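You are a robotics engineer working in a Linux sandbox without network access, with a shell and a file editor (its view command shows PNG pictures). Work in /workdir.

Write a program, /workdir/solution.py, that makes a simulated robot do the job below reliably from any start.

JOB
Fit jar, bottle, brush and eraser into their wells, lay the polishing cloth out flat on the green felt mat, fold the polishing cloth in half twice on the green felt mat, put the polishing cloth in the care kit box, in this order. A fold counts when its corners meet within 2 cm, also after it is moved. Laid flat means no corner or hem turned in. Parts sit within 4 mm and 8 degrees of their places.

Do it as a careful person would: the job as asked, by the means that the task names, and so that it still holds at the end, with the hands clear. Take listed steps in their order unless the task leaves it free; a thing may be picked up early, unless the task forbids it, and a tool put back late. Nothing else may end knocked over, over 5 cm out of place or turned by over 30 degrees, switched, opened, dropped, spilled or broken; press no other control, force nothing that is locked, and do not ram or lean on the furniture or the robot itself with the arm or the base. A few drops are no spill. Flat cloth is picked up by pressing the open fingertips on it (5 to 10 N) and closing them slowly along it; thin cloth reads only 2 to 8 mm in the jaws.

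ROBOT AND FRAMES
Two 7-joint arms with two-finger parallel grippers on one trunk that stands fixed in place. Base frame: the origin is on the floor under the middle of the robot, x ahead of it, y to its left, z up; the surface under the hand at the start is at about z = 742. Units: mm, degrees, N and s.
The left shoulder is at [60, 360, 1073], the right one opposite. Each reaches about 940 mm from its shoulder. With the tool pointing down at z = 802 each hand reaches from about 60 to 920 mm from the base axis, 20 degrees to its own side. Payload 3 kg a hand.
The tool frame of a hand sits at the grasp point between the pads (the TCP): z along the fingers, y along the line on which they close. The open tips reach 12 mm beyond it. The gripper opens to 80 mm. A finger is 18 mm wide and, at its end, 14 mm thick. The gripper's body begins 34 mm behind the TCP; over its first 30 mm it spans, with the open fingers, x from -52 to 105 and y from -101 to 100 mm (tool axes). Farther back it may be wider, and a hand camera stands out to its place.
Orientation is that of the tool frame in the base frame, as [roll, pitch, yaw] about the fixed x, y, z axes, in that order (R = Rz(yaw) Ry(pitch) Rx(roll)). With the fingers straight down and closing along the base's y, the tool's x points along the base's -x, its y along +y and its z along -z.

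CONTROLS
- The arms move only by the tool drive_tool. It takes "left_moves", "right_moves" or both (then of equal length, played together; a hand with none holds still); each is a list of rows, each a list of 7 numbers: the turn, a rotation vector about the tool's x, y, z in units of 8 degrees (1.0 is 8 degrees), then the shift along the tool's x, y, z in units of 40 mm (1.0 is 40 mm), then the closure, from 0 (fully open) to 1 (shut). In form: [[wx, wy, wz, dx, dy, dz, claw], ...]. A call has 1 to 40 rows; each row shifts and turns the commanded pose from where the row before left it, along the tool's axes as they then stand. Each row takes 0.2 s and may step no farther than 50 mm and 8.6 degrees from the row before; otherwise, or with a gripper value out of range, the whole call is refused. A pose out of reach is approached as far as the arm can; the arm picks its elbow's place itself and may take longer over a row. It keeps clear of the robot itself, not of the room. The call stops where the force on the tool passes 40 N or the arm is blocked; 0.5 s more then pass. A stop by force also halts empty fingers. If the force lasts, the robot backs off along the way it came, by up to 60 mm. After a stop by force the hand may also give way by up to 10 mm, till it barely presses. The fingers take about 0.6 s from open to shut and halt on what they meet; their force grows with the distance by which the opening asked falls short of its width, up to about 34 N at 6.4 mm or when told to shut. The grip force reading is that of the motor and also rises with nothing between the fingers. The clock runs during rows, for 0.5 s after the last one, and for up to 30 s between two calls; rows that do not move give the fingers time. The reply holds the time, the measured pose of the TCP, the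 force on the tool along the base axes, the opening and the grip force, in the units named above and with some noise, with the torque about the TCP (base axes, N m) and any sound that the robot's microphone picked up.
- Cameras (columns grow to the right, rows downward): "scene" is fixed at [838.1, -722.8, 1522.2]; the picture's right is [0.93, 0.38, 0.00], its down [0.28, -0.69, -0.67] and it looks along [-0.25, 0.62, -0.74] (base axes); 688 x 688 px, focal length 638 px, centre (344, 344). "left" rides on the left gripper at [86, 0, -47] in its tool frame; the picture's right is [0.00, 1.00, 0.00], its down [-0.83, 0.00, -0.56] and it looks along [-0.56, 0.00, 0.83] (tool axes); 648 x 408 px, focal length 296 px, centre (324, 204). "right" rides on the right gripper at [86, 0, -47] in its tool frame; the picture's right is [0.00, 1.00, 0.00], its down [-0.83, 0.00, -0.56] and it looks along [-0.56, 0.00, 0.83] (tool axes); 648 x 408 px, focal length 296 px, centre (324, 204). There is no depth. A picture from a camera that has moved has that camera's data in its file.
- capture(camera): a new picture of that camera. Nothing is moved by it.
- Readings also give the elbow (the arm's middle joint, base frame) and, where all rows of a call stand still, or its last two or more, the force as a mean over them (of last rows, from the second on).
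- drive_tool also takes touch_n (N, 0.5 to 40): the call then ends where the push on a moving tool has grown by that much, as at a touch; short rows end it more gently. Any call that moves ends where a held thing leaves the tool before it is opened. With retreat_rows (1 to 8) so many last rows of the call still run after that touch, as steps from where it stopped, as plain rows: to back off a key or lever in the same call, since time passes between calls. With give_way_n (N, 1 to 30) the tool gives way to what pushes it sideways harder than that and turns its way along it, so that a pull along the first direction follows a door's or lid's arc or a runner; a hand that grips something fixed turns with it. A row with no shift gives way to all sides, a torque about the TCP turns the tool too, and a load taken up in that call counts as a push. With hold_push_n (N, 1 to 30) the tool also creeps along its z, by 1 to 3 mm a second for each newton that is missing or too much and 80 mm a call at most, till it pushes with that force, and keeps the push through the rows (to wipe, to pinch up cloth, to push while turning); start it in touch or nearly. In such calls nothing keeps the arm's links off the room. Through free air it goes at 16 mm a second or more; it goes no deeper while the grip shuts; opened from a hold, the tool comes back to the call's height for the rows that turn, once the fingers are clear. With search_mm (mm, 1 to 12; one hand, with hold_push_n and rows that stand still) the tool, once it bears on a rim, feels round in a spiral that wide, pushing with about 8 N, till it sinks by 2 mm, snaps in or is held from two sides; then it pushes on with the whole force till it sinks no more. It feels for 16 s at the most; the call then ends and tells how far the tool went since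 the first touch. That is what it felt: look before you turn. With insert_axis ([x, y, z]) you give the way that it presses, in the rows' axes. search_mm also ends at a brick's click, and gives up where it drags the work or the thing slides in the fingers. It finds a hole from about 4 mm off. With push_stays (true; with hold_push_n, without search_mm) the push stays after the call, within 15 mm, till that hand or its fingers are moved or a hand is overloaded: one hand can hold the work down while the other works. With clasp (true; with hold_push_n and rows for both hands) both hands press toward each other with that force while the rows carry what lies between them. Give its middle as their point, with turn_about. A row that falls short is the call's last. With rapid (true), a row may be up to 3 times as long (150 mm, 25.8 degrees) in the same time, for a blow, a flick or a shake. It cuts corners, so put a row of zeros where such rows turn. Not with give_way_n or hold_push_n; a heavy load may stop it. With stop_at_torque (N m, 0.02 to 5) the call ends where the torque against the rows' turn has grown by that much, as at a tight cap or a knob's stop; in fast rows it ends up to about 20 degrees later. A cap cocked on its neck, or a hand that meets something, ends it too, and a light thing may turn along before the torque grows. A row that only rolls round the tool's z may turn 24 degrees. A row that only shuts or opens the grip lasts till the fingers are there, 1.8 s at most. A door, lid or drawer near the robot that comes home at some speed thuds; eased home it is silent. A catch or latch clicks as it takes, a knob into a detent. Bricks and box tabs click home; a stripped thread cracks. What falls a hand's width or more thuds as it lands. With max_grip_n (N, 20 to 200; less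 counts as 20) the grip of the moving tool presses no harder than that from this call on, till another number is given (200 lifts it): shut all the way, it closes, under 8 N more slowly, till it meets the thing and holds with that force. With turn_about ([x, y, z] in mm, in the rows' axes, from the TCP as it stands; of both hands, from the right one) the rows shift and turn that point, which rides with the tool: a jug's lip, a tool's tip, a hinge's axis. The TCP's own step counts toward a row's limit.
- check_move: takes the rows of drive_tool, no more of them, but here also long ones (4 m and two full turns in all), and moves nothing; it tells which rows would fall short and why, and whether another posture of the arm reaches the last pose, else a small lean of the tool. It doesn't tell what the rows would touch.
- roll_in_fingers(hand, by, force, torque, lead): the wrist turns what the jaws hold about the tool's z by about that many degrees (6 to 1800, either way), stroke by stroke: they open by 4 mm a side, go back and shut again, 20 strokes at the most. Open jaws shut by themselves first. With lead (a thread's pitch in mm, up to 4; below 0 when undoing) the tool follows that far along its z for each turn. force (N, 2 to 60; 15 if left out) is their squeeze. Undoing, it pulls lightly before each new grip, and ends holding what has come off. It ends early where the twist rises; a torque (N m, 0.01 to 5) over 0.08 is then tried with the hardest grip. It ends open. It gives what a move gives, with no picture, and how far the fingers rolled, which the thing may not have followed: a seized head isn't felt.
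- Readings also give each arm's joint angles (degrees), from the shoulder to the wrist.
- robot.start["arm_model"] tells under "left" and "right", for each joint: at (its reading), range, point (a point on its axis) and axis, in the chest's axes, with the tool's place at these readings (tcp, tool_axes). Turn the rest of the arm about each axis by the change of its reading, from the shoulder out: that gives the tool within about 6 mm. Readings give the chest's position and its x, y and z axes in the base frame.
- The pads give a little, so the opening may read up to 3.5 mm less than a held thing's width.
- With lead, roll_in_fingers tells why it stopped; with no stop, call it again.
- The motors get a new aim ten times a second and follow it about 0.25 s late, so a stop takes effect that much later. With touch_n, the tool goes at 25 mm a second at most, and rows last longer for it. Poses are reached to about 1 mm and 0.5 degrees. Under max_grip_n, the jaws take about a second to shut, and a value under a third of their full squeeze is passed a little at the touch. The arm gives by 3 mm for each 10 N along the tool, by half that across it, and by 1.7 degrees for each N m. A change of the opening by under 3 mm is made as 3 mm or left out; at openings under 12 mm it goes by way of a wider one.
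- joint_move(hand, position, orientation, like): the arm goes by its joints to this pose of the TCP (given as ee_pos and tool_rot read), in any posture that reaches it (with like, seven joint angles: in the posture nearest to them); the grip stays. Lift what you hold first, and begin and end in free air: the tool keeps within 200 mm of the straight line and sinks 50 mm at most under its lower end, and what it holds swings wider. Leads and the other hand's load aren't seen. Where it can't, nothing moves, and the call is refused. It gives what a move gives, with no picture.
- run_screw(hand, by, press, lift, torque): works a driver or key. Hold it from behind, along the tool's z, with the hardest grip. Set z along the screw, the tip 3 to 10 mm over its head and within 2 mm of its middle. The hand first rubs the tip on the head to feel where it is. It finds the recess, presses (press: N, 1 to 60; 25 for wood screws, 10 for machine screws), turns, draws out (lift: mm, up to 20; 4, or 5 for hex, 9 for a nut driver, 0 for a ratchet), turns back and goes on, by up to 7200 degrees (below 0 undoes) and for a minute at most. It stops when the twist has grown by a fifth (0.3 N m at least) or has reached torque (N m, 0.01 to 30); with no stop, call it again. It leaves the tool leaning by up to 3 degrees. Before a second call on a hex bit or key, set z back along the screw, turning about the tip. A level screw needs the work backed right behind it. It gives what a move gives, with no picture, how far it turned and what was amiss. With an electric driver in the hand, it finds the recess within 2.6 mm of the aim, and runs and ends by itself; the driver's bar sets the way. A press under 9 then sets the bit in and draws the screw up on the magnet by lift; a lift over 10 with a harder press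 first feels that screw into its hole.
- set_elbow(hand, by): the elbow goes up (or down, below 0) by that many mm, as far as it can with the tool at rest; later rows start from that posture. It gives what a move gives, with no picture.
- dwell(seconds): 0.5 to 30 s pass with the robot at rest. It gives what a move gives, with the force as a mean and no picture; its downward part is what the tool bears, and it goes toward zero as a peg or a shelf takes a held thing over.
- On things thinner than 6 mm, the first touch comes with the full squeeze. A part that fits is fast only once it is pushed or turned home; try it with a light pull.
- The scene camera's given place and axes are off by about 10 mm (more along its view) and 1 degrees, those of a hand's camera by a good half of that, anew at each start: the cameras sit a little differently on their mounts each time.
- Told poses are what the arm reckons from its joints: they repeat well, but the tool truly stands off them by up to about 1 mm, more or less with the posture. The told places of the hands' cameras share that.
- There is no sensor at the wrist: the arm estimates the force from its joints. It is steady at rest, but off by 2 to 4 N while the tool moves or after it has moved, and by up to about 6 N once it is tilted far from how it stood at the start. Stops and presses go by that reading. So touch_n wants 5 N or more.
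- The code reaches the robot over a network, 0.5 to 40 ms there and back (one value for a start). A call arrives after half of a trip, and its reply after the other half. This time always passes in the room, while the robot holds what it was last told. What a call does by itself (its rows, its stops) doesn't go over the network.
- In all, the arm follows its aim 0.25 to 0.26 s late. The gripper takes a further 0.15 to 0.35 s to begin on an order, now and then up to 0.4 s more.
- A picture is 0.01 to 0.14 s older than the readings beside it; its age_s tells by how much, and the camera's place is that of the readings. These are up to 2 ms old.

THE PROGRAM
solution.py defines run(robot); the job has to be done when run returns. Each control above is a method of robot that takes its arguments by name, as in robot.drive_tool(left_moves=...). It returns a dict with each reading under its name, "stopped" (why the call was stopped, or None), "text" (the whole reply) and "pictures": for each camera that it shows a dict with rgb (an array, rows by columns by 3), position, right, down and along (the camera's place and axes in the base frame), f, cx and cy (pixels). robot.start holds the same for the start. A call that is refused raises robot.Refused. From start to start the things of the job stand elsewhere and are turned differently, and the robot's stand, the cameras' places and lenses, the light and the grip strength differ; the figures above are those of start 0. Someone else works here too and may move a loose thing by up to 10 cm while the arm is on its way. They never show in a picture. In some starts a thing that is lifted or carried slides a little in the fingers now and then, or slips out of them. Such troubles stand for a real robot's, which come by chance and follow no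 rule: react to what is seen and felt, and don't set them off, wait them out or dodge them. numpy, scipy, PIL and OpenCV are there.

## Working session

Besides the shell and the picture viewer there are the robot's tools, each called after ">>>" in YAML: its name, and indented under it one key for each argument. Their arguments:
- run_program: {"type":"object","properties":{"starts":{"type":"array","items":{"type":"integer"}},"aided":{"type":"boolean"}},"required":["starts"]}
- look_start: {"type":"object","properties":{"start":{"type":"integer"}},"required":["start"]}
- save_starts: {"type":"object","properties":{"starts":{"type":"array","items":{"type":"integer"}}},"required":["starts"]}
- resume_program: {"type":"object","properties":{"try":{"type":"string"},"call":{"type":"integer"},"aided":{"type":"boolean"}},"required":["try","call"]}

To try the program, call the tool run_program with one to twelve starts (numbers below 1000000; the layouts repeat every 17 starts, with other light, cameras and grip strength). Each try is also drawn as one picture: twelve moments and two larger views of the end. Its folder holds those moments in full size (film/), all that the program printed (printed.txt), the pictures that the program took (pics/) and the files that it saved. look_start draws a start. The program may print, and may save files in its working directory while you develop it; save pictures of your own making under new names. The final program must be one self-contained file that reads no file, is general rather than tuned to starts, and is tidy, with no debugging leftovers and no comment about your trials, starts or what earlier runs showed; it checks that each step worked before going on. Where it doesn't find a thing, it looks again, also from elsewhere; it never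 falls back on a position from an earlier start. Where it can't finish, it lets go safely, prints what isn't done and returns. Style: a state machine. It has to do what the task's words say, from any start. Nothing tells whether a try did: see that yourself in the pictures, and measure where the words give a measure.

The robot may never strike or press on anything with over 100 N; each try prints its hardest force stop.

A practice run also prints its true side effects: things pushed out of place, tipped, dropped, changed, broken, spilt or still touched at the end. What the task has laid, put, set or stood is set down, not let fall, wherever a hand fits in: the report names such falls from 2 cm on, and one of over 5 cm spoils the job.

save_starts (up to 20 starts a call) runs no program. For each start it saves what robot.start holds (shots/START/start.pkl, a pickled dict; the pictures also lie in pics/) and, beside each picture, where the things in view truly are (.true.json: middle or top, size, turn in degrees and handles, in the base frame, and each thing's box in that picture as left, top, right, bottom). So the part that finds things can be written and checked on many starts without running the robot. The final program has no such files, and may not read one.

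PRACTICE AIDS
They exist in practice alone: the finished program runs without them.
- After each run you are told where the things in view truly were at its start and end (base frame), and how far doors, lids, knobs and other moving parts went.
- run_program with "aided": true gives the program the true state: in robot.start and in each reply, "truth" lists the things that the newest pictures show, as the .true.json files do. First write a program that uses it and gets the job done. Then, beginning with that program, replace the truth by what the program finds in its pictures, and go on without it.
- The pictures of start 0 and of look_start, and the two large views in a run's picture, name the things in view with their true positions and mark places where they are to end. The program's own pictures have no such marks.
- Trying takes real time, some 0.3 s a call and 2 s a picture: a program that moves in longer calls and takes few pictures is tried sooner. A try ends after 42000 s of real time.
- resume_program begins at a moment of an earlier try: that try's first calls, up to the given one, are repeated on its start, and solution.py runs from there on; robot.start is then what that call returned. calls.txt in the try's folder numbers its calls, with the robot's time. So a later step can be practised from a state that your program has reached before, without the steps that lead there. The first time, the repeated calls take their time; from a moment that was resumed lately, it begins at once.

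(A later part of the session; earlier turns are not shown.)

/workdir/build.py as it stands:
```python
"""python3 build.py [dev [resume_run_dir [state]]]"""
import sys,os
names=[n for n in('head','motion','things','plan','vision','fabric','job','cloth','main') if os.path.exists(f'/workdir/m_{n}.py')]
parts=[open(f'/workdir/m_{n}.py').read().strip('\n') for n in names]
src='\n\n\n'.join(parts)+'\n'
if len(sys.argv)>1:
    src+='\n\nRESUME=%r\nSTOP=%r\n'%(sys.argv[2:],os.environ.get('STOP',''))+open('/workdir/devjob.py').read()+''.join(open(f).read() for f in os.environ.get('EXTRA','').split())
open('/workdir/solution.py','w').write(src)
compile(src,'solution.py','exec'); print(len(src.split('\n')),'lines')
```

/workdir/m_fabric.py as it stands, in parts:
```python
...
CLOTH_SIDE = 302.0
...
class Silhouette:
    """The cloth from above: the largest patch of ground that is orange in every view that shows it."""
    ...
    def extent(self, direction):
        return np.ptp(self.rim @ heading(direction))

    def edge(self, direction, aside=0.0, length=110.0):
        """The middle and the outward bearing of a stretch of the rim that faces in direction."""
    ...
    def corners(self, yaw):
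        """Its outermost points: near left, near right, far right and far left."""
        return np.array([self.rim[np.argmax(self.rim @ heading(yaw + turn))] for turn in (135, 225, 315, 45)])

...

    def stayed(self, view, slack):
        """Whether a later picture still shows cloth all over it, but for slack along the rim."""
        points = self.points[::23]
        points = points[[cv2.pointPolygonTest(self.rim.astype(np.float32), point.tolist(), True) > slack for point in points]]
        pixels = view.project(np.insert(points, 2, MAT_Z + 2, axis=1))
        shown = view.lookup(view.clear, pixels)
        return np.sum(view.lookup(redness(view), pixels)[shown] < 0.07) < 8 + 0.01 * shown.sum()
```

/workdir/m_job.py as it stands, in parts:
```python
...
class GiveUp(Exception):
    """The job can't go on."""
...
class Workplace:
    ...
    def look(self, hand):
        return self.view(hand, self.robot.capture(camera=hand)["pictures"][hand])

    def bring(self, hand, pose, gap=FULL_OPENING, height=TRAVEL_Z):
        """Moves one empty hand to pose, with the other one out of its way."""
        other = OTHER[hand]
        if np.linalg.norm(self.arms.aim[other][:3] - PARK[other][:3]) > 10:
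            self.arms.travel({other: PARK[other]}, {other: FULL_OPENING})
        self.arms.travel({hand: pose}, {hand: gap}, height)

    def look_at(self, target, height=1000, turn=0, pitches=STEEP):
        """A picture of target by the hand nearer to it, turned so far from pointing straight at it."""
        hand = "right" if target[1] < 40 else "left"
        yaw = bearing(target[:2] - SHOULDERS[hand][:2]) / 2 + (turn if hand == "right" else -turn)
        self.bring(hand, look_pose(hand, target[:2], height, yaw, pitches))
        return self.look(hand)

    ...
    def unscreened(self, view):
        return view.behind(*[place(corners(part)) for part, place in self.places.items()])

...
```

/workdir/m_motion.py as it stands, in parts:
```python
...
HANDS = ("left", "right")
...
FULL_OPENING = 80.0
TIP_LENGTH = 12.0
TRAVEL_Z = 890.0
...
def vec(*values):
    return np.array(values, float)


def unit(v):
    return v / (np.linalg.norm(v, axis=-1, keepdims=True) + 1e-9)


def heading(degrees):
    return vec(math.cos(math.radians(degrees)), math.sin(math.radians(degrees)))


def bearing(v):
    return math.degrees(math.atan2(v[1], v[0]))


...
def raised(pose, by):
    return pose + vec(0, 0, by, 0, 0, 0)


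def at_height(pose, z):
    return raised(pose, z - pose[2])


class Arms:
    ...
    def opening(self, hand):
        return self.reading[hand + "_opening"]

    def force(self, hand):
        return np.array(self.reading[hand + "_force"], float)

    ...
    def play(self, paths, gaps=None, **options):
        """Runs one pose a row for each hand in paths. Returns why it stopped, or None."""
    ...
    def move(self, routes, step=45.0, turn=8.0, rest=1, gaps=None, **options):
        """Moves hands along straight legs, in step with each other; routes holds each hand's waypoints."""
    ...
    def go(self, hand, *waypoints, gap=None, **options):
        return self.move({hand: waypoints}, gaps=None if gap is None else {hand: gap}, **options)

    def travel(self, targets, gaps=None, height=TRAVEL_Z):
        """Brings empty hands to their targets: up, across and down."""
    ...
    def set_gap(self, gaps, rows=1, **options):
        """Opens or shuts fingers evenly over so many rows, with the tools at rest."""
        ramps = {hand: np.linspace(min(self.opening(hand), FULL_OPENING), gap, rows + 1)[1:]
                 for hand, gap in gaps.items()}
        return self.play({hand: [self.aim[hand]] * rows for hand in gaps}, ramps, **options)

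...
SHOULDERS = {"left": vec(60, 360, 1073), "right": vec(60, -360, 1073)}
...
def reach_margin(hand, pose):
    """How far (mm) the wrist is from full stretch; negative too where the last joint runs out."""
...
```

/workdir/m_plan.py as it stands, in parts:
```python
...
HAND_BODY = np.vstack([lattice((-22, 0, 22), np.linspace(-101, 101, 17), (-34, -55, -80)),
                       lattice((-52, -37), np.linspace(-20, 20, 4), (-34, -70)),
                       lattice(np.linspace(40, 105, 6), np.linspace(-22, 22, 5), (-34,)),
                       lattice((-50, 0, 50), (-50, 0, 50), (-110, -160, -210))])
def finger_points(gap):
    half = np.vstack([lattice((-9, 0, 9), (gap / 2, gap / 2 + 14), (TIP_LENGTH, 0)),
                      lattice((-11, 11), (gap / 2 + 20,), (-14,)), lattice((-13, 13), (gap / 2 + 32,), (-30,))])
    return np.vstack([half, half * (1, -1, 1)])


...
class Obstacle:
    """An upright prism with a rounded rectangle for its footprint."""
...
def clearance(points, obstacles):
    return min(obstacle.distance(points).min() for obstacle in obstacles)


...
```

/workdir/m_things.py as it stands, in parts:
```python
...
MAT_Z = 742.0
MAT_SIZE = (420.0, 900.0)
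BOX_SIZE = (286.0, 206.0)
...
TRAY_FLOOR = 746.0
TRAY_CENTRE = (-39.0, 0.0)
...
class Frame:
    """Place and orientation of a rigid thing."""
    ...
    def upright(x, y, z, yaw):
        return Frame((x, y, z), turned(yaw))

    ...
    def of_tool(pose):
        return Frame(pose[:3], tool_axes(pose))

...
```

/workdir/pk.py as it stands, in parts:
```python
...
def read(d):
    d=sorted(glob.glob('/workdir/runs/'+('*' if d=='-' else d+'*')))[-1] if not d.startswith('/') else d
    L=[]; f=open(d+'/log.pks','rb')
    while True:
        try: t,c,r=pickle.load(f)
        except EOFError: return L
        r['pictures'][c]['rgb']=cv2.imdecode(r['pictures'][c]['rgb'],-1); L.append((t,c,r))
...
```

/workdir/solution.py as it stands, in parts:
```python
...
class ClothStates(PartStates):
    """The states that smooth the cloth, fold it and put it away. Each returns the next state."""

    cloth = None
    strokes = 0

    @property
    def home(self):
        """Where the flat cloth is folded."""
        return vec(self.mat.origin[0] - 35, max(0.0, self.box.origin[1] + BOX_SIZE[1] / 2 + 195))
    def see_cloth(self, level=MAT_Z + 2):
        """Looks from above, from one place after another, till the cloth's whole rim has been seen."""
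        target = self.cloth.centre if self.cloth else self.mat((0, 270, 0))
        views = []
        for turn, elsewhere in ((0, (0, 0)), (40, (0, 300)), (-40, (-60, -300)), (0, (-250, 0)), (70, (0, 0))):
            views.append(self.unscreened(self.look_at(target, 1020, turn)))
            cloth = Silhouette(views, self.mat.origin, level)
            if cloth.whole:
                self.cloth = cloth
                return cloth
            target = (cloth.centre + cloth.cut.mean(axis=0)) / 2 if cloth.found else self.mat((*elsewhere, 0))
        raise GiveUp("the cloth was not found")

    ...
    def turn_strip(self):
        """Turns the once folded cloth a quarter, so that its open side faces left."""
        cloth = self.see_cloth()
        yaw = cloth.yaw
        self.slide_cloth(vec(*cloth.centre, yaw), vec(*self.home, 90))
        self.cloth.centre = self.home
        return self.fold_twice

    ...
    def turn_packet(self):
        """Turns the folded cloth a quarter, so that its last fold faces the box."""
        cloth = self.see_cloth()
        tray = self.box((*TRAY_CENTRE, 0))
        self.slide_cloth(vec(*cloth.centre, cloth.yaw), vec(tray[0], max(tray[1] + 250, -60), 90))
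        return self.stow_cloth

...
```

>>> resume_program:
  try: "058_start21"
  call: 279
  aided: true

```text
start 21: the program ran to its end; ended at 412 s after 31 calls; force stops 0; side effects: none; picture: runs/066_start21/film.png
truly, at the start (base frame, mm): shoe cream jar middle [575.0, 49.0, 763.0], turned 173.0 degrees; sole wash bottle middle [753.0, 34.0, 788.0], turned 107.0 degrees; polish brush middle [727.0, -106.0, 760.0], turned 113.0 degrees; suede eraser middle [575.0, -182.0, 758.0], turned 45.0 degrees; polishing cloth middle [705.0, 215.0, 753.0], its own corners [[593.0, 294.0, 744.0], [530.0, 177.0, 743.0], [818.0, 170.0, 743.0], [873.0, 269.0, 750.0]], 38% lying open; green felt mat top [710.0, -65.0, 742.0], turned 90.0 degrees; care kit box top [616.0, -370.0, 746.0], turned -90.0 degrees; care kit box middle [655.0, -370.0, 755.0], turned -90.0 degrees; number one cube middle [580.0, 490.0, 754.0], turned -96.0 degrees; harbour style block middle [642.0, 495.0, 754.0], turned -87.0 degrees
truly, at the end (base frame, mm): shoe cream jar middle [757.0, -304.0, 771.0], turned 173.0 degrees; sole wash bottle middle [757.0, -361.0, 796.0], turned 108.0 degrees; polish brush middle [773.0, -428.0, 768.0], turned 90.0 degrees; suede eraser middle [736.0, -427.0, 766.0], turned 90.0 degrees; polishing cloth middle [611.0, 0.0, 749.0], its own corners [[691.0, 72.0, 745.0], [693.0, 54.0, 748.0], [689.0, 68.0, 748.0], [678.0, 72.0, 743.0]], 29% lying open; green felt mat top [710.0, -65.0, 742.0], turned 90.0 degrees; care kit box top [616.0, -370.0, 746.0], turned -90.0 degrees; dune style block middle [580.0, 580.0, 754.0], turned -90.0 degrees; care kit box middle [655.0, -370.0, 755.0], turned -90.0 degrees
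fold_twice width 153.0294089382822 -1.123302714075436 [673.5  72. ] [670.5 -81. ]

 gathered [[539, 75, 743], [809, 65, 744], [808, 70, 745], [539, 76, 746]] [270, 5, 269, 3, 269, 270] (0.45, 766.0) [21.8, 22.0] [17.6 19.2]
 shut [[542, 80, 743], [799, 61, 744], [803, 65, 745], [541, 82, 745]] [258, 6, 263, 3, 261, 259] (0.42, 768.0) [3.2, 2.9] [1.4 0.8]
 hang [[788, 71, 756], [794, 57, 757], [824, 67, 770], [772, 72, 758]] [15, 34, 54, 16, 39, 27] (0.1, 913.0) [3.2, 2.9] [-0.6 -0.9]
 drag [[736, 70, 743], [736, 60, 743], [733, 74, 747], [727, 71, 743]] [10, 15, 8, 9, 6, 14] (0.11, 890.0) [3.2, 2.9] [0.5 0.4]
 down [[691, 72, 745], [692, 55, 748], [688, 68, 748], [678, 72, 743]] [17, 14, 12, 13, 6, 23] (0.24, 791.0) [3.2, 2.9] [-0.5  0.1]
 end [[691, 72, 745], [693, 54, 748], [689, 68, 748], [678, 72, 743]] [18, 15, 13, 13, 5, 24] (0.29, 775.0) [24.1, 23.8] [ 0.4 -1.4]
```

>>> resume_program:
  try: "058_start21"
  call: 279
  aided: true

```text
start 21: the program ran to its end; ended at 417 s after 32 calls; force stops 0; side effects: none; picture: runs/067_start21/film.png
truly, at the start (base frame, mm): shoe cream jar middle [575.0, 49.0, 763.0], turned 173.0 degrees; sole wash bottle middle [753.0, 34.0, 788.0], turned 107.0 degrees; polish brush middle [727.0, -106.0, 760.0], turned 113.0 degrees; suede eraser middle [575.0, -182.0, 758.0], turned 45.0 degrees; polishing cloth middle [705.0, 215.0, 753.0], its own corners [[593.0, 294.0, 744.0], [530.0, 177.0, 743.0], [818.0, 170.0, 743.0], [873.0, 269.0, 750.0]], 38% lying open; green felt mat top [710.0, -65.0, 742.0], turned 90.0 degrees; care kit box top [616.0, -370.0, 746.0], turned -90.0 degrees; care kit box middle [655.0, -370.0, 755.0], turned -90.0 degrees; number one cube middle [580.0, 490.0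, 754.0], turned -96.0 degrees; harbour style block middle [642.0, 495.0, 754.0], turned -87.0 degrees
truly, at the end (base frame, mm): shoe cream jar middle [757.0, -304.0, 771.0], turned 173.0 degrees; sole wash bottle middle [757.0, -361.0, 796.0], turned 108.0 degrees; polish brush middle [773.0, -428.0, 768.0], turned 90.0 degrees; suede eraser middle [736.0, -427.0, 766.0], turned 90.0 degrees; polishing cloth middle [610.0, -1.0, 750.0], its own corners [[687.0, 68.0, 745.0], [687.0, 57.0, 747.0], [686.0, 69.0, 749.0], [679.0, 72.0, 743.0]], 27% lying open; green felt mat top [710.0, -65.0, 742.0], turned 90.0 degrees; care kit box top [616.0, -370.0, 746.0], turned -90.0 degrees; care kit box middle [655.0, -370.0, 755.0], turned -90.0 degrees; meadow style block middle [704.0, 580.0, 754.0], turned -88.0 degrees; sale header middle [780.0, 510.0, 781.0], turned -90.0 degrees
fold_twice width 153.00735276449953 -0.5617053325665466 [673.5  72. ] [672. -81.]

 gathered [[542, 77, 743], [812, 65, 744], [811, 70, 746], [541, 78, 746]] [270, 5, 270, 3, 269, 271] (0.45, 764.0) [23.8, 21.2] [24.  25.3]
 shut [[541, 79, 743], [803, 63, 744], [806, 67, 745], [539, 80, 745]] [262, 5, 267, 3, 265, 265] (0.43, 767.0) [3.2, 3.8] [0.9 0.6]
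 hang [[796, 68, 757], [796, 60, 760], [815, 71, 768], [772, 72, 757]] [9, 23, 44, 24, 22, 27] (0.12, 912.0) [3.2, 3.5] [-0.4 -1.4]
 drag [[757, 70, 743], [758, 62, 744], [755, 74, 745], [749, 73, 743]] [8, 12, 6, 9, 5, 14] (0.12, 880.0) [3.2, 3.5] [ 0.4 -1. ]
 down [[687, 68, 745], [686, 58, 747], [685, 69, 750], [679, 72, 743]] [10, 11, 10, 9, 5, 16] (0.24, 798.0) [3.2, 3.5] [-0.4 -1.5]
 end [[687, 68, 745], [687, 57, 747], [686, 69, 749], [679, 72, 743]] [11, 12, 10, 9, 4, 17] (0.27, 777.0) [24.1, 23.5] [ 1.6 -1.5]
```

```bash
cd /workdir && grep -E "^==|> cloth|hold_push" runs/058_start21/trace.txt | cut -c1-215 | head -90; cat t10.py | head -30; ls runs | tail -30
```

```text
== study_cloth  (after call 0)
   > cloth share 0.397 yaw 5.6 [702. 218.] [[591, 292], [541, 143], [860, 177], [880, 270]] [157, 321, 95, 290, 293, 362] TRUE ([133, 288, 113, 281, 257, 355], (0.38, 774.0))
== smooth_cloth  (after call 8)
#14 t=151.5 real 8 n=3 {'hold_push_n': 5}  | l [665.5, 172.6, 760.4] [-179.6, 9.9, 98.7] F[0.7, -0.9, 5.9] o80.0 g0
#15 t=155.1 real 10 n=15 {'hold_push_n': 5}  | l [654.8, -181.5, 760.3] [179.7, 9.8, 89.8] F[2.5, -1.1, -1.0] o80.0 g0
== study_cloth  (after call 16)
   > cloth share 0.405 yaw -7.2 [701. 211.] [[591, 293], [539, 153], [849, 172], [878, 255]] [149, 311, 88, 290, 285, 354] TRUE ([120, 283, 105, 283, 256, 346], (0.42, 772.0))
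== smooth_cloth  (after call 26)
#32 t=180.8 real 11 n=3 {'hold_push_n': 5}  | l [705.7, 260.1, 757.4] [-179.9, -0.1, -98.3] F[0.2, 0.7, 1.3] o80.0 g0
#33 t=182.0 real 12 n=3 {'hold_push_n': 5}  | l [654.9, 290.4, 756.2] [-179.9, 0.1, -90.0] F[0.8, -1.7, 4.8] o80.0 g0
== study_cloth  (after call 34)
   > cloth share 0.498 yaw 2.1 [701. 219.] [[555, 285], [543, 144], [856, 165], [849, 302]] [142, 314, 137, 294, 324, 344] TRUE ([101, 283, 138, 295, 285, 337], (0.48, 777.0))
== smooth_cloth  (after call 37)
#45 t=199.1 real 11 n=3 {'hold_push_n': 5}  | r [665.1, 157.3, 757.7] [-179.9, 10.2, -91.2] F[0.3, 0.0, 3.9] o79.8 g0
#46 t=202.5 real 34 n=14 {'hold_push_n': 5}  | r [655.9, -178.4, 757.5] [180.0, 10.3, -90.2] F[2.8, 7.3, 16.0] o79.8 g0
== study_cloth  (after call 47)
   > cloth share 0.755 yaw -3.6 [687. -74.] [[553, 52], [533, -192], [839, -165], [849, 29]] [245, 307, 194, 297, 359, 386] TRUE ([196, 284, 148, 297, 302, 367], (0.74, 763.0))
== smooth_cloth  (after call 53)
#59 t=217.2 real 10 n=3 {'hold_push_n': 5}  | r [830.6, -82.9, 758.6] [-179.8, 18.2, 179.4] F[-0.8, 0.9, 5.0] o80.0 g0
#60 t=218.1 real 10 n=2 {'hold_push_n': 5}  | r [836.9, -54.8, 758.8] [-179.8, 18.1, 179.5] F[1.1, -1.2, 4.3] o79.8 g0
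== study_cloth  (after call 61)
   > cloth share 0.765 yaw 1.8 [691. -62.] [[545, 49], [541, -189], [854, -135], [844, 59]] [238, 318, 194, 299, 360, 392] TRUE ([196, 288, 154, 299, 304, 374], (0.75, 765.0))
== smooth_cloth  (after call 67)
#73 t=232.0 real 10 n=3 {'hold_push_n': 5}  | r [836.0, -57.8, 758.5] [-179.9, 18.1, -179.1] F[0.8, 1.0, 4.0] o79.8 g0
#74 t=232.8 real 7 n=1 {'hold_push_n': 5}  | r [835.9, -55.4, 758.5] [179.9, 17.8, -179.3] F[0.0, 1.2, 4.5] o80.0 g0
== study_cloth  (after call 75)
   > cloth share 0.769 yaw 2.0 [692. -62.] [[545, 50], [542, -189], [854, -134], [844, 61]] [239, 317, 195, 299, 360, 392] TRUE ([196, 289, 153, 299, 304, 374], (0.76, 765.0))
== smooth_cloth  (after call 81)
== study_cloth  (after call 81)
   > cloth share 0.769 yaw 2.0 [692. -62.] [[545, 49], [542, -189], [854, -134], [845, 60]] [238, 317, 194, 300, 359, 392] TRUE ([196, 289, 153, 299, 304, 374], (0.76, 765.0))
== smooth_cloth  (after call 87)
#93 t=252.5 real 5 n=3 {'hold_push_n': 5}  | r [560.8, -67.5, 756.2] [-180.0, -0.1, 178.2] F[-1.6, 0.0, 4.8] o79.8 g0
#94 t=253.7 real 6 n=3 {'hold_push_n': 5}  | r [536.2, -0.3, 756.6] [180.0, 0.3, 179.7] F[1.0, 0.1, 4.3] o79.8 g0
== study_cloth  (after call 95)
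   > cloth share 0.794 yaw -4.0 [667. -22.] [[528, 116], [514, -148], [815, -130], [832, 79]] [264, 302, 210, 306, 378, 391] TRUE ([231, 289, 174, 303, 339, 374], (0.77, 766.0))
== smooth_cloth  (after call 101)
#107 t=267.0 real 6 n=3 {'hold_push_n': 5}  | r [658.9, -126.9, 757.5] [-180.0, 0.2, -88.4] F[0.0, 0.4, 2.8] o79.8 g0
#108 t=268.1 real 6 n=3 {'hold_push_n': 5}  | r [646.1, -180.4, 757.3] [-179.8, 0.1, -89.5] F[1.6, 3.3, 4.4] o79.8 g0
== study_cloth  (after call 109)
   > cloth share 0.788 yaw -5.0 [661. -73.] [[530, 72], [509, -194], [796, -191], [828, 21]] [267, 287, 214, 302, 374, 385] TRUE ([232, 278, 178, 302, 339, 369], (0.78, 764.0))
== smooth_cloth  (after call 115)
#123 t=287.4 real 4 n=3 {'hold_push_n': 5}  | l [670.6, 33.0, 756.1] [179.9, 0.0, 79.8] F[0.1, -1.0, 3.2] o80.0 g0
#124 t=290.1 real 14 n=11 {'hold_push_n': 5}  | l [663.5, 290.7, 756.0] [-179.9, 0.3, 89.6] F[0.1, -2.1, 3.8] o80.0 g0
== study_cloth  (after call 125)
   > cloth share 1.027 yaw -1.4 [671. 149.] [[518, 305], [511, 3], [816, -7], [824, 300]] [302, 305, 307, 306, 431, 431] TRUE ([304, 305, 308, 303, 431, 431], (1.0, 749.0))
== smooth_cloth  (after call 131)
#139 t=310.1 real 5 n=3 {'hold_push_n': 5}  | r [668.5, 12.2, 756.3] [-179.9, -0.2, -92.6] F[-1.5, -0.5, 5.4] o80.0 g0
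#140 t=311.9 real 8 n=6 {'hold_push_n': 5}  | r [652.8, -130.2, 756.5] [-179.8, 0.4, -90.1] F[0.3, 3.5, 4.6] o79.8 g0
== study_cloth  (after call 141)
   > cloth share 1.028 yaw 0.6 [651.   8.] [[493, 159], [496, -143], [803, -140], [793, 169]] [302, 307, 309, 300, 431, 431] TRUE ([303, 308, 309, 300, 431, 431], (1.0, 747.0))
== fold_once  (after call 149)
== turn_strip  (after call 164)
   > cloth share 0.530 yaw 0.8 [577.   5.] [[494, 159], [501, -157], [656, -143], [642, 167]] [316, 156, 310, 148, 343, 353] TRUE ([307, 4, 308, 3, 308, 307], (0.53, 762.0))
#175 t=367.6 real 9 n=3 {'hold_push_n': 5}  | r [577.2, 4.1, 756.5] [-180.0, 0.1, -179.3] F[-1.7, 0.7, 7.3] o80.0 g0
#176 t=371.7 real 42 n=18 {'hold_push_n': 5}  | r [674.9, 1.2, 756.6] [180.0, -0.3, -90.3] F[-0.4, 0.9, 5.7] o80.0 g0
== fold_twice  (after call 177)
   > cloth share 0.530 yaw -3.6 [673.  -1.] [[518, 78], [515, -71], [828, -91], [828, 66]] [149, 314, 157, 310, 353, 342] TRUE ([306, 4, 307, 3, 307, 306], (0.52, 762.0))
== turn_packet  (after call 198)
   > cloth share 0.487 yaw -5.8 [667.  -8.] [[517, 65], [525, -76], [798, -105], [822, 47]] [141, 275, 154, 306, 328, 321] TRUE ([305, 6, 278, 23, 298, 284], (0.48, 765.0))
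#212 t=423.1 real 11 n=3 {'hold_push_n': 5}  | r [666.4, -8.2, 757.1] [179.9, -0.1, 174.3] F[-1.3, 0.9, 5.3] o79.8 g0
#213 t=427.7 real 47 n=20 {'hold_push_n': 5}  | r [616.1, -58.6, 757.2] [179.8, -0.1, -90.0] F[1.5, 3.4, 5.1] o80.0 g0
== stow_cloth  (after call 214)
   > cloth share 0.477 yaw -11.6 [611. -50.] [[553, 93], [500, -160], [645, -207], [707, 82]] [258, 152, 296, 154, 314, 318] TRUE ([257, 3, 235, 20, 254, 238], (0.47, 770.0))
== check_all  (after call 229)
   > cloth share 0.459 yaw -11.4 [610. -49.] [[553, 90], [503, -159], [642, -204], [706, 81]] [254, 146, 292, 153, 307, 314] TRUE ([257, 3, 235, 20, 254, 238], (0.47, 770.0))
from tl import *
ims=[];lab=[]
def show(s,C=None,size=460):
    im=np.zeros((size,size,3),np.uint8); f=lambda p:(int(size/2-(p[1]-s.centre[1])),int(size/2-(p[0]-s.centre[0])))
    for p in s.rim: cv2.circle(im,f(p),0,(255,255,255))
    for p in s.cut: cv2.circle(im,f(p),1,(0,0,255))
    for p in C: cv2.circle(im,f(p),3,(0,255,0))
    return im
for run in sys.argv[1:]:
    J,S,V=load(run)
    c=[v for v in V if 'cloth' in v.truth][0].truth['cloth']
    C=np.array(c['own_corners'])[:,:2]; t=time.time()
    s=Silhouette([V[k] for k in (4,6,8)],J.mat.origin)
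    e=unit(C[2]-C[1]); P=C[1]+e*135-vec(-e[1],e[0])*2
    p,b=s.edge(-90,-20)
    print(run,J.mat.origin.round()[:2],'%.3f'%s.share,s.whole,s.centre.round(),'yaw %.1f e %.1f edge %.1f'%(s.yaw,bearing(e),b+90),(P-p).round(1),'%.1f s'%(time.time()-t))
    ims.append(show(s,[*C,P,p])[:,100:-100]); lab.append(run)
grid(ims,6,'v/a.jpg',.8,lab)
054_start8
054_start9
056_start18
056_start19
056_start21
056_start22
056_start23
056_start24
056_start27
056_start28
056_start29
056_start32
056_start8
056_start9
057_start11
057_start12
057_start16
057_start2
057_start5
057_start7
058_start21
059_start21
060_start21
061_start21
062_start21
063_start21
064_start21
065_start21
066_start21
067_start21
```

```bash
cd /workdir && cp m_cloth.py old_cloth1.txt && cat > m_cloth.py <<'EOF'
# ---------------------------------------------------------------------------
# The cloth
# ---------------------------------------------------------------------------

HALF = CLOTH_SIDE / 2
SLIDE_N = 6
CLOTH_GRIP_N = 20
PINCH_GAP = 57
GATHERED_GAP = 22
MM_PER_N = 0.55
AHEAD, LEFT, BACK, RIGHT = 0.0, 90.0, 180.0, -90.0
SIDE = {"left": 1, "right": -1}
PRESSING_HAND = np.vstack([HAND_BODY, finger_points(FULL_OPENING)])


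@dataclass(frozen=True)
class Fold:
    """Both hands pinch the line to fold, lift it till the halves hang together, and lay them down toward the robot.

    Each row of lifting and laying holds the way toward the robot, the height and the lean of the fingers.
    """
    pitch: float
    force: float
    thinnest: float
    lifting: tuple
    laying: tuple


FIRST_FOLD = Fold(0, 8, 1.2, ((0, 800, 0), (0, 830, 0), (-50, 900, 0)),
                  ((-20, 880, 0), (40, 830, 0), (100, 785, 0), (130, 763, 0)))
SECOND_FOLD = Fold(20, 25, 2.7, ((0, 800, 0), (0, 860, 0), (-45, 898, 4), (-95, 906, 10)),
                   ((-85, 885, 12), (-25, 875, 20), (35, 850, 30), (85, 820, 36), (135, 792, 38)))


def touching(pose):
    """The pose at the height where the fingertips just meet flat cloth."""
    return at_height(pose, MAT_Z + TIP_LENGTH + 2.5 + pose[4] / 10)


class ClothWork(PartStates):
    """Looking at the cloth, sliding it and pinching it."""

    cloth = None

    @property
    def home(self):
        """Where the cloth's middle should be for folding."""
        return vec(self.mat.origin[0] - MAT_SIZE[0] / 2 + HALF + 17, max(0.0, self.box_side + 195))

    @property
    def box_side(self):
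        return self.box.origin[1] + BOX_SIZE[1] / 2

    def see_cloth(self, level=MAT_Z + 2):
        """Looks from above, from one place after another, till the cloth's whole rim has been seen."""
        target = self.cloth.centre if self.cloth else self.mat((0, 270, 0))[:2]
        views = []
        for turn, elsewhere in ((0, (0, 0)), (40, (0, 300)), (-40, (-60, -300)), (0, (-250, 0)), (70, (0, 0))):
            views.append(self.unscreened(self.look_at(target - (40, 0), 1030, turn)))
            cloth = Silhouette(views, self.mat.origin, level)
            if cloth.whole:
                self.cloth = cloth
                return cloth
            target = (cloth.centre + cloth.cut.mean(axis=0)) / 2 if cloth.found else self.mat((*elsewhere, 0))[:2]
        raise GiveUp("the cloth was not found")

    def cloth_stayed(self, hand, slack):
        return self.cloth.stayed(self.unscreened(self.look(hand)), slack)

    def bear_down(self, poses, force):
        """Presses open fingertips on the cloth, by as much as the arms give under that force. Returns the aims."""
        self.arms.move({hand: [raised(touching(pose), 3)] for hand, pose in poses.items()}, step=15, rest=0)
        pressed = {hand: raised(touching(pose), -MM_PER_N * force) for hand, pose in poses.items()}
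        self.arms.move({hand: [pose] for hand, pose in pressed.items()}, step=3)
        return pressed

    def plan_slide(self, start, end):
        """The hand and poses that get farthest along a slide; start and end are x, y and the hand's yaw."""
        fence = Obstacle(self.mat @ Frame.upright(0, MAT_SIZE[1] / 2 + 115, 0, 0), (500, 100), 0, TRAVEL_Z)
        obstacles, choices = self.obstacles() + [fence], []
        for hand, flip, pitch in product(HANDS, (-180, 0, 180), (0, 10, 18)):
            poses = [touching(vec(x, y, 0, yaw + flip, pitch, 0)) for x, y, yaw in np.linspace(start, end, 21)]
            margins = [min(reach_margin(hand, pose), 3 * clearance(Frame.of_tool(pose)(PRESSING_HAND), obstacles) - 15)
                       for pose in poses]
            count = next((k for k, margin in enumerate(margins) if margin < 0), len(poses))
            if count > 1:
                twist = abs(poses[count // 2][3] - bearing(poses[count // 2][:2] - SHOULDERS[hand][:2]))
                merit = count - pitch / 20 + min(40, *margins[:count]) / 40 - twist / 400
                choices.append((merit, hand, poses[0], poses[count - 1]))
        return max(choices, key=lambda choice: choice[0])[1:] if choices else None

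    def slide_cloth(self, start, end):
        """Presses the open fingertips on the cloth and slides it over the mat, if it still lies where it did."""
        plan, arms = self.plan_slide(start, end), self.arms
        if plan is None:
            return
        hand, first, last = plan
        self.bring(hand, at_height(first, TRAVEL_Z))
        if not self.cloth_stayed(hand, 20):
            return
        arms.go(hand, raised(first, 45), rest=0)
        height = self.bear_down({hand: first}, SLIDE_N)[hand][2]
        arms.go(hand, at_height(last, height), step=25, turn=5, rest=0)
        arms.go(hand, raised(arms.aim[hand], 50), step=30, rest=0)
        self.cloth.centre = self.cloth.centre + (last - first)[:2] * 0.8

    def pinch(self, poses, force):
        """Gathers a ridge under the pressed fingertips, then takes the pressure off and shuts them on it."""
        arms = self.arms
        pressed = self.bear_down(poses, force)
        for _ in range(8):
            now = max(arms.opening(hand) for hand in poses)
            if now < GATHERED_GAP + 3:
                break
            gaps = np.linspace(now, GATHERED_GAP, 1 + round((now - GATHERED_GAP) / 5))[1:]
            if arms.play({hand: [pressed[hand]] * len(gaps) for hand in poses}, dict.fromkeys(poses, gaps), max_grip_n=200):
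                arms.move({hand: [pressed[hand]] for hand in poses}, gaps={hand: arms.opening(hand) for hand in poses})
        arms.move({hand: [raised(touching(pose), 2)] for hand, pose in poses.items()}, step=4)
        self.shut_on_cloth(poses)

    def shut_on_cloth(self, hands):
        for _ in range(4):
            stopped = self.arms.set_gap(dict.fromkeys(hands, 0), max_grip_n=CLOTH_GRIP_N)
            if not stopped and all(self.arms.opening(hand) < 10 for hand in hands):
                break

    def fold(self, fold, left, right):
        """Folds the cloth along the line through two points. Returns whether the hands held it to the end."""
        arms, yaw = self.arms, bearing(left - right) - 90
        poses = {hand: vec(*point, MAT_Z + 45, yaw - 90 * SIDE[hand], fold.pitch, -SIDE[hand] * fold.force / 32)
                 for hand, point in zip(HANDS, (left, right))}
        apart = {hand: at_height(pose, TRAVEL_Z) - vec(*heading(pose[3]) * 50, 0, 0, 0, 0) for hand, pose in poses.items()}

        def follow(rows, **options):
            routes = {hand: [vec(*(pose[:2] - heading(yaw) * way), z, *pose[3:5], SIDE[hand] * lean)
                             for way, z, lean in rows] for hand, pose in poses.items()}
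            arms.move(routes, **options)

        def holding():
            return fold.thinnest < arms.opening("left") < 10 and 1.2 < arms.opening("right") < 10

        arms.travel(apart, dict.fromkeys(HANDS, PINCH_GAP))
        if not all(self.cloth_stayed(hand, 8) for hand in HANDS):
            return False
        arms.move({hand: [pose] for hand, pose in poses.items()}, step=30)
        self.pinch(poses, fold.force)
        lifted = holding()
        if lifted:
            follow(fold.lifting, step=22, rest=2)
            self.look("left")
            follow(fold.laying, step=15, rest=0)
            self.cloth.centre = self.cloth.centre - heading(yaw) * 70
        held = holding()
        arms.set_gap(dict.fromkeys(HANDS, 24))
        away = vec(*heading(yaw) * -0.8 * fold.laying[-1][2] * lifted, 35, 0, 0, 0)
        arms.move({hand: [arms.aim[hand] + away] for hand in HANDS}, step=15, rest=0)
        arms.move({hand: [pose] for hand, pose in apart.items()}, rest=0)
        return held


class ClothStates(ClothWork):
    """The states that smooth the cloth, fold it and put it away. Each returns the next state."""

    strokes = 0

    def study_cloth(self):
        cloth = self.see_cloth()
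        if not cloth.flat:
            return self.smooth_cloth
        if np.all(np.abs(cloth.centre - self.home) < (15, 30)) and abs(cloth.yaw) < 8:
            return self.fold_once
        return self.centre_cloth

    def smooth_cloth(self):
        """Draws the cloth along the mat by its leading edge; what trails behind unrolls on the felt."""
        cloth = self.cloth
        ends = {RIGHT: self.box_side + 75, LEFT: self.mat.origin[1] + 365}
        way = RIGHT if cloth.centre[1] > sum(ends.values()) / 2 else LEFT
        bunched = cloth.share < 0.5
        aside = -40 if bunched and way == RIGHT else (0, 0, 70, 70, -70, -70)[self.strokes % 6]
        point, facing = cloth.edge(way + cloth.yaw, aside)
        point = point - heading(facing) * (14 if cloth.share < 0.8 else 20)
        self.slide_cloth(vec(*point, facing), vec(point[0] + self.home[0] - cloth.centre[0], ends[way], way))
        self.strokes += 1
        return self.study_cloth

    def centre_cloth(self):
        """Draws the flat cloth to where it is folded, by the edge that leads on the way there."""
        cloth = self.cloth
        way = 90 * round(bearing(self.home - cloth.centre) / 90)
        reach = 70 if way == AHEAD else HALF - 25
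        self.slide_cloth(vec(*cloth.centre + heading(way + cloth.yaw) * reach, way + cloth.yaw),
                         vec(*self.home + heading(way) * reach, way))
        return self.study_cloth

    def fold_once(self):
        near_left, near_right, far_right, far_left = self.cloth.corners(self.cloth.yaw)
        left, right = (near_left + far_left) / 2, (near_right + far_right) / 2
        inward = 35 * unit(right - left)
        self.fold(FIRST_FOLD, left + inward, right - inward)
        return self.turn_strip if self.see_cloth().folded(1) else self.study_cloth

    def turn_strip(self):
        """Turns the once folded cloth a quarter, so that its open side faces left."""
        self.slide_cloth(vec(*self.cloth.centre, self.cloth.yaw), vec(*self.home, 90))
        return self.fold_twice

    def fold_twice(self):
        cloth = self.see_cloth()
        near, _, _, far = cloth.corners(cloth.yaw)
        inward = heading(bearing(far - near) - 90)
        self.fold(SECOND_FOLD, (near + far) / 2 + 13 * inward, (near + far) / 2 + 110 * inward)
        if not self.see_cloth().folded(2):
            raise GiveUp("the second fold is not neat")
        return self.turn_packet

    def turn_packet(self):
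        """Turns the folded cloth a quarter, so that its last fold faces the box."""
        tray = self.box((*TRAY_CENTRE, 0))
        self.slide_cloth(vec(*self.cloth.centre, self.cloth.yaw), vec(tray[0], max(tray[1] + 250, -60), 90))
        return self.stow_cloth

    def stow_cloth(self):
        cloth, arms = self.see_cloth(), self.arms
        point, facing = cloth.edge(RIGHT + cloth.yaw)
        tray = self.box((*TRAY_CENTRE, 0))

        def at(way, z, lean=0):
            return vec(*(point + heading(facing) * way), z, facing + 90, 0, lean)

        self.bring("right", at(-12, TRAVEL_Z), 34)
        self.look("right")
        arms.go("right", at(-12, 790), rest=0)
        arms.go("right", at(-12, 762), step=8)
        gaps = np.linspace(34, 14, 5)[1:]
        arms.play({"right": [at(3 - gap / 2, 762) for gap in gaps]}, {"right": gaps})
        arms.play({"right": [at(-1, 762)]}, {"right": 0}, max_grip_n=CLOTH_GRIP_N)
        arms.set_gap({"right": 0})
        self.look("right")

        def over_tray(way, z):
            return vec(*self.box((TRAY_CENTRE[0], -way, 0))[:2], z, self.box.yaw, 0, 25)

        arms.go("right", at(0, 790), at(20, 825, 10), over_tray(-65, 825), over_tray(13, 820), over_tray(58, 800),
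                over_tray(73, 786), step=15)
        arms.set_gap({"right": 20})
        arms.go("right", over_tray(88, 820), step=15)
        self.cloth.centre = tray[:2]
        return self.check_all

    def check_all(self):
        self.see_cloth(TRAY_FLOOR + 3)
        return None
EOF
python3 - <<'EOF'
s=open('/workdir/m_fabric.py').read()
s=s.replace('''    def stayed(self''','''    def folded(self, times):
        """Whether it has the outline of a cloth folded in half so many times."""
        short, long = sorted(self.extent(self.yaw + turn) for turn in (0, 90))
        if times == 1:
            return 0.47 < self.share < 0.59 and short < 172 and 285 < long < 328
        return 0.22 < self.share < 0.34 and long < 190

    def stayed(self''')
open('/workdir/m_fabric.py','w').write(s)
EOF
python3 - <<'EOF'
import sys; sys.path.insert(0,'/workdir')
import os; os.chdir('/workdir')
from tl import *
for hx,hy in ((668,0),(718,0),(718,28),(730,28)):
  for f,pts in ((FIRST_FOLD,(116,-116)),(SECOND_FOLD,(63,-34))):
    print(hx,hy,[[round(reach_margin(h,vec(hx-w,hy+y,z,-90*SIDE[h],f.pitch,SIDE[h]*l))) for w,z,l in ((0,755,0),)+f.lifting+f.laying[:1]] for h,y in zip(HANDS,pts)])
EOF
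python3 build.py dev
```

```text
668 0 [[128, 135, 138, 91, 120], [128, 135, 138, 91, 120]]
668 0 [[129, 138, 144, 115, 86, 101], [118, 127, 133, 105, 76, 90]]
718 0 [[82, 89, 91, 44, 73], [82, 89, 91, 44, 73]]
718 0 [[84, 91, 97, 68, 39, 53], [73, 81, 87, 58, 29, 44]]
718 28 [[91, 98, 100, 53, 82], [72, 79, 81, 35, 63]]
718 28 [[92, 100, 106, 76, 47, 62], [63, 71, 76, 48, 19, 33]]
730 28 [[80, 87, 89, 41, 71], [61, 67, 70, 23, 52]]
730 28 [[81, 89, 94, 65, 35, 50], [52, 60, 65, 37, 8, 22]]
1650 lines
```

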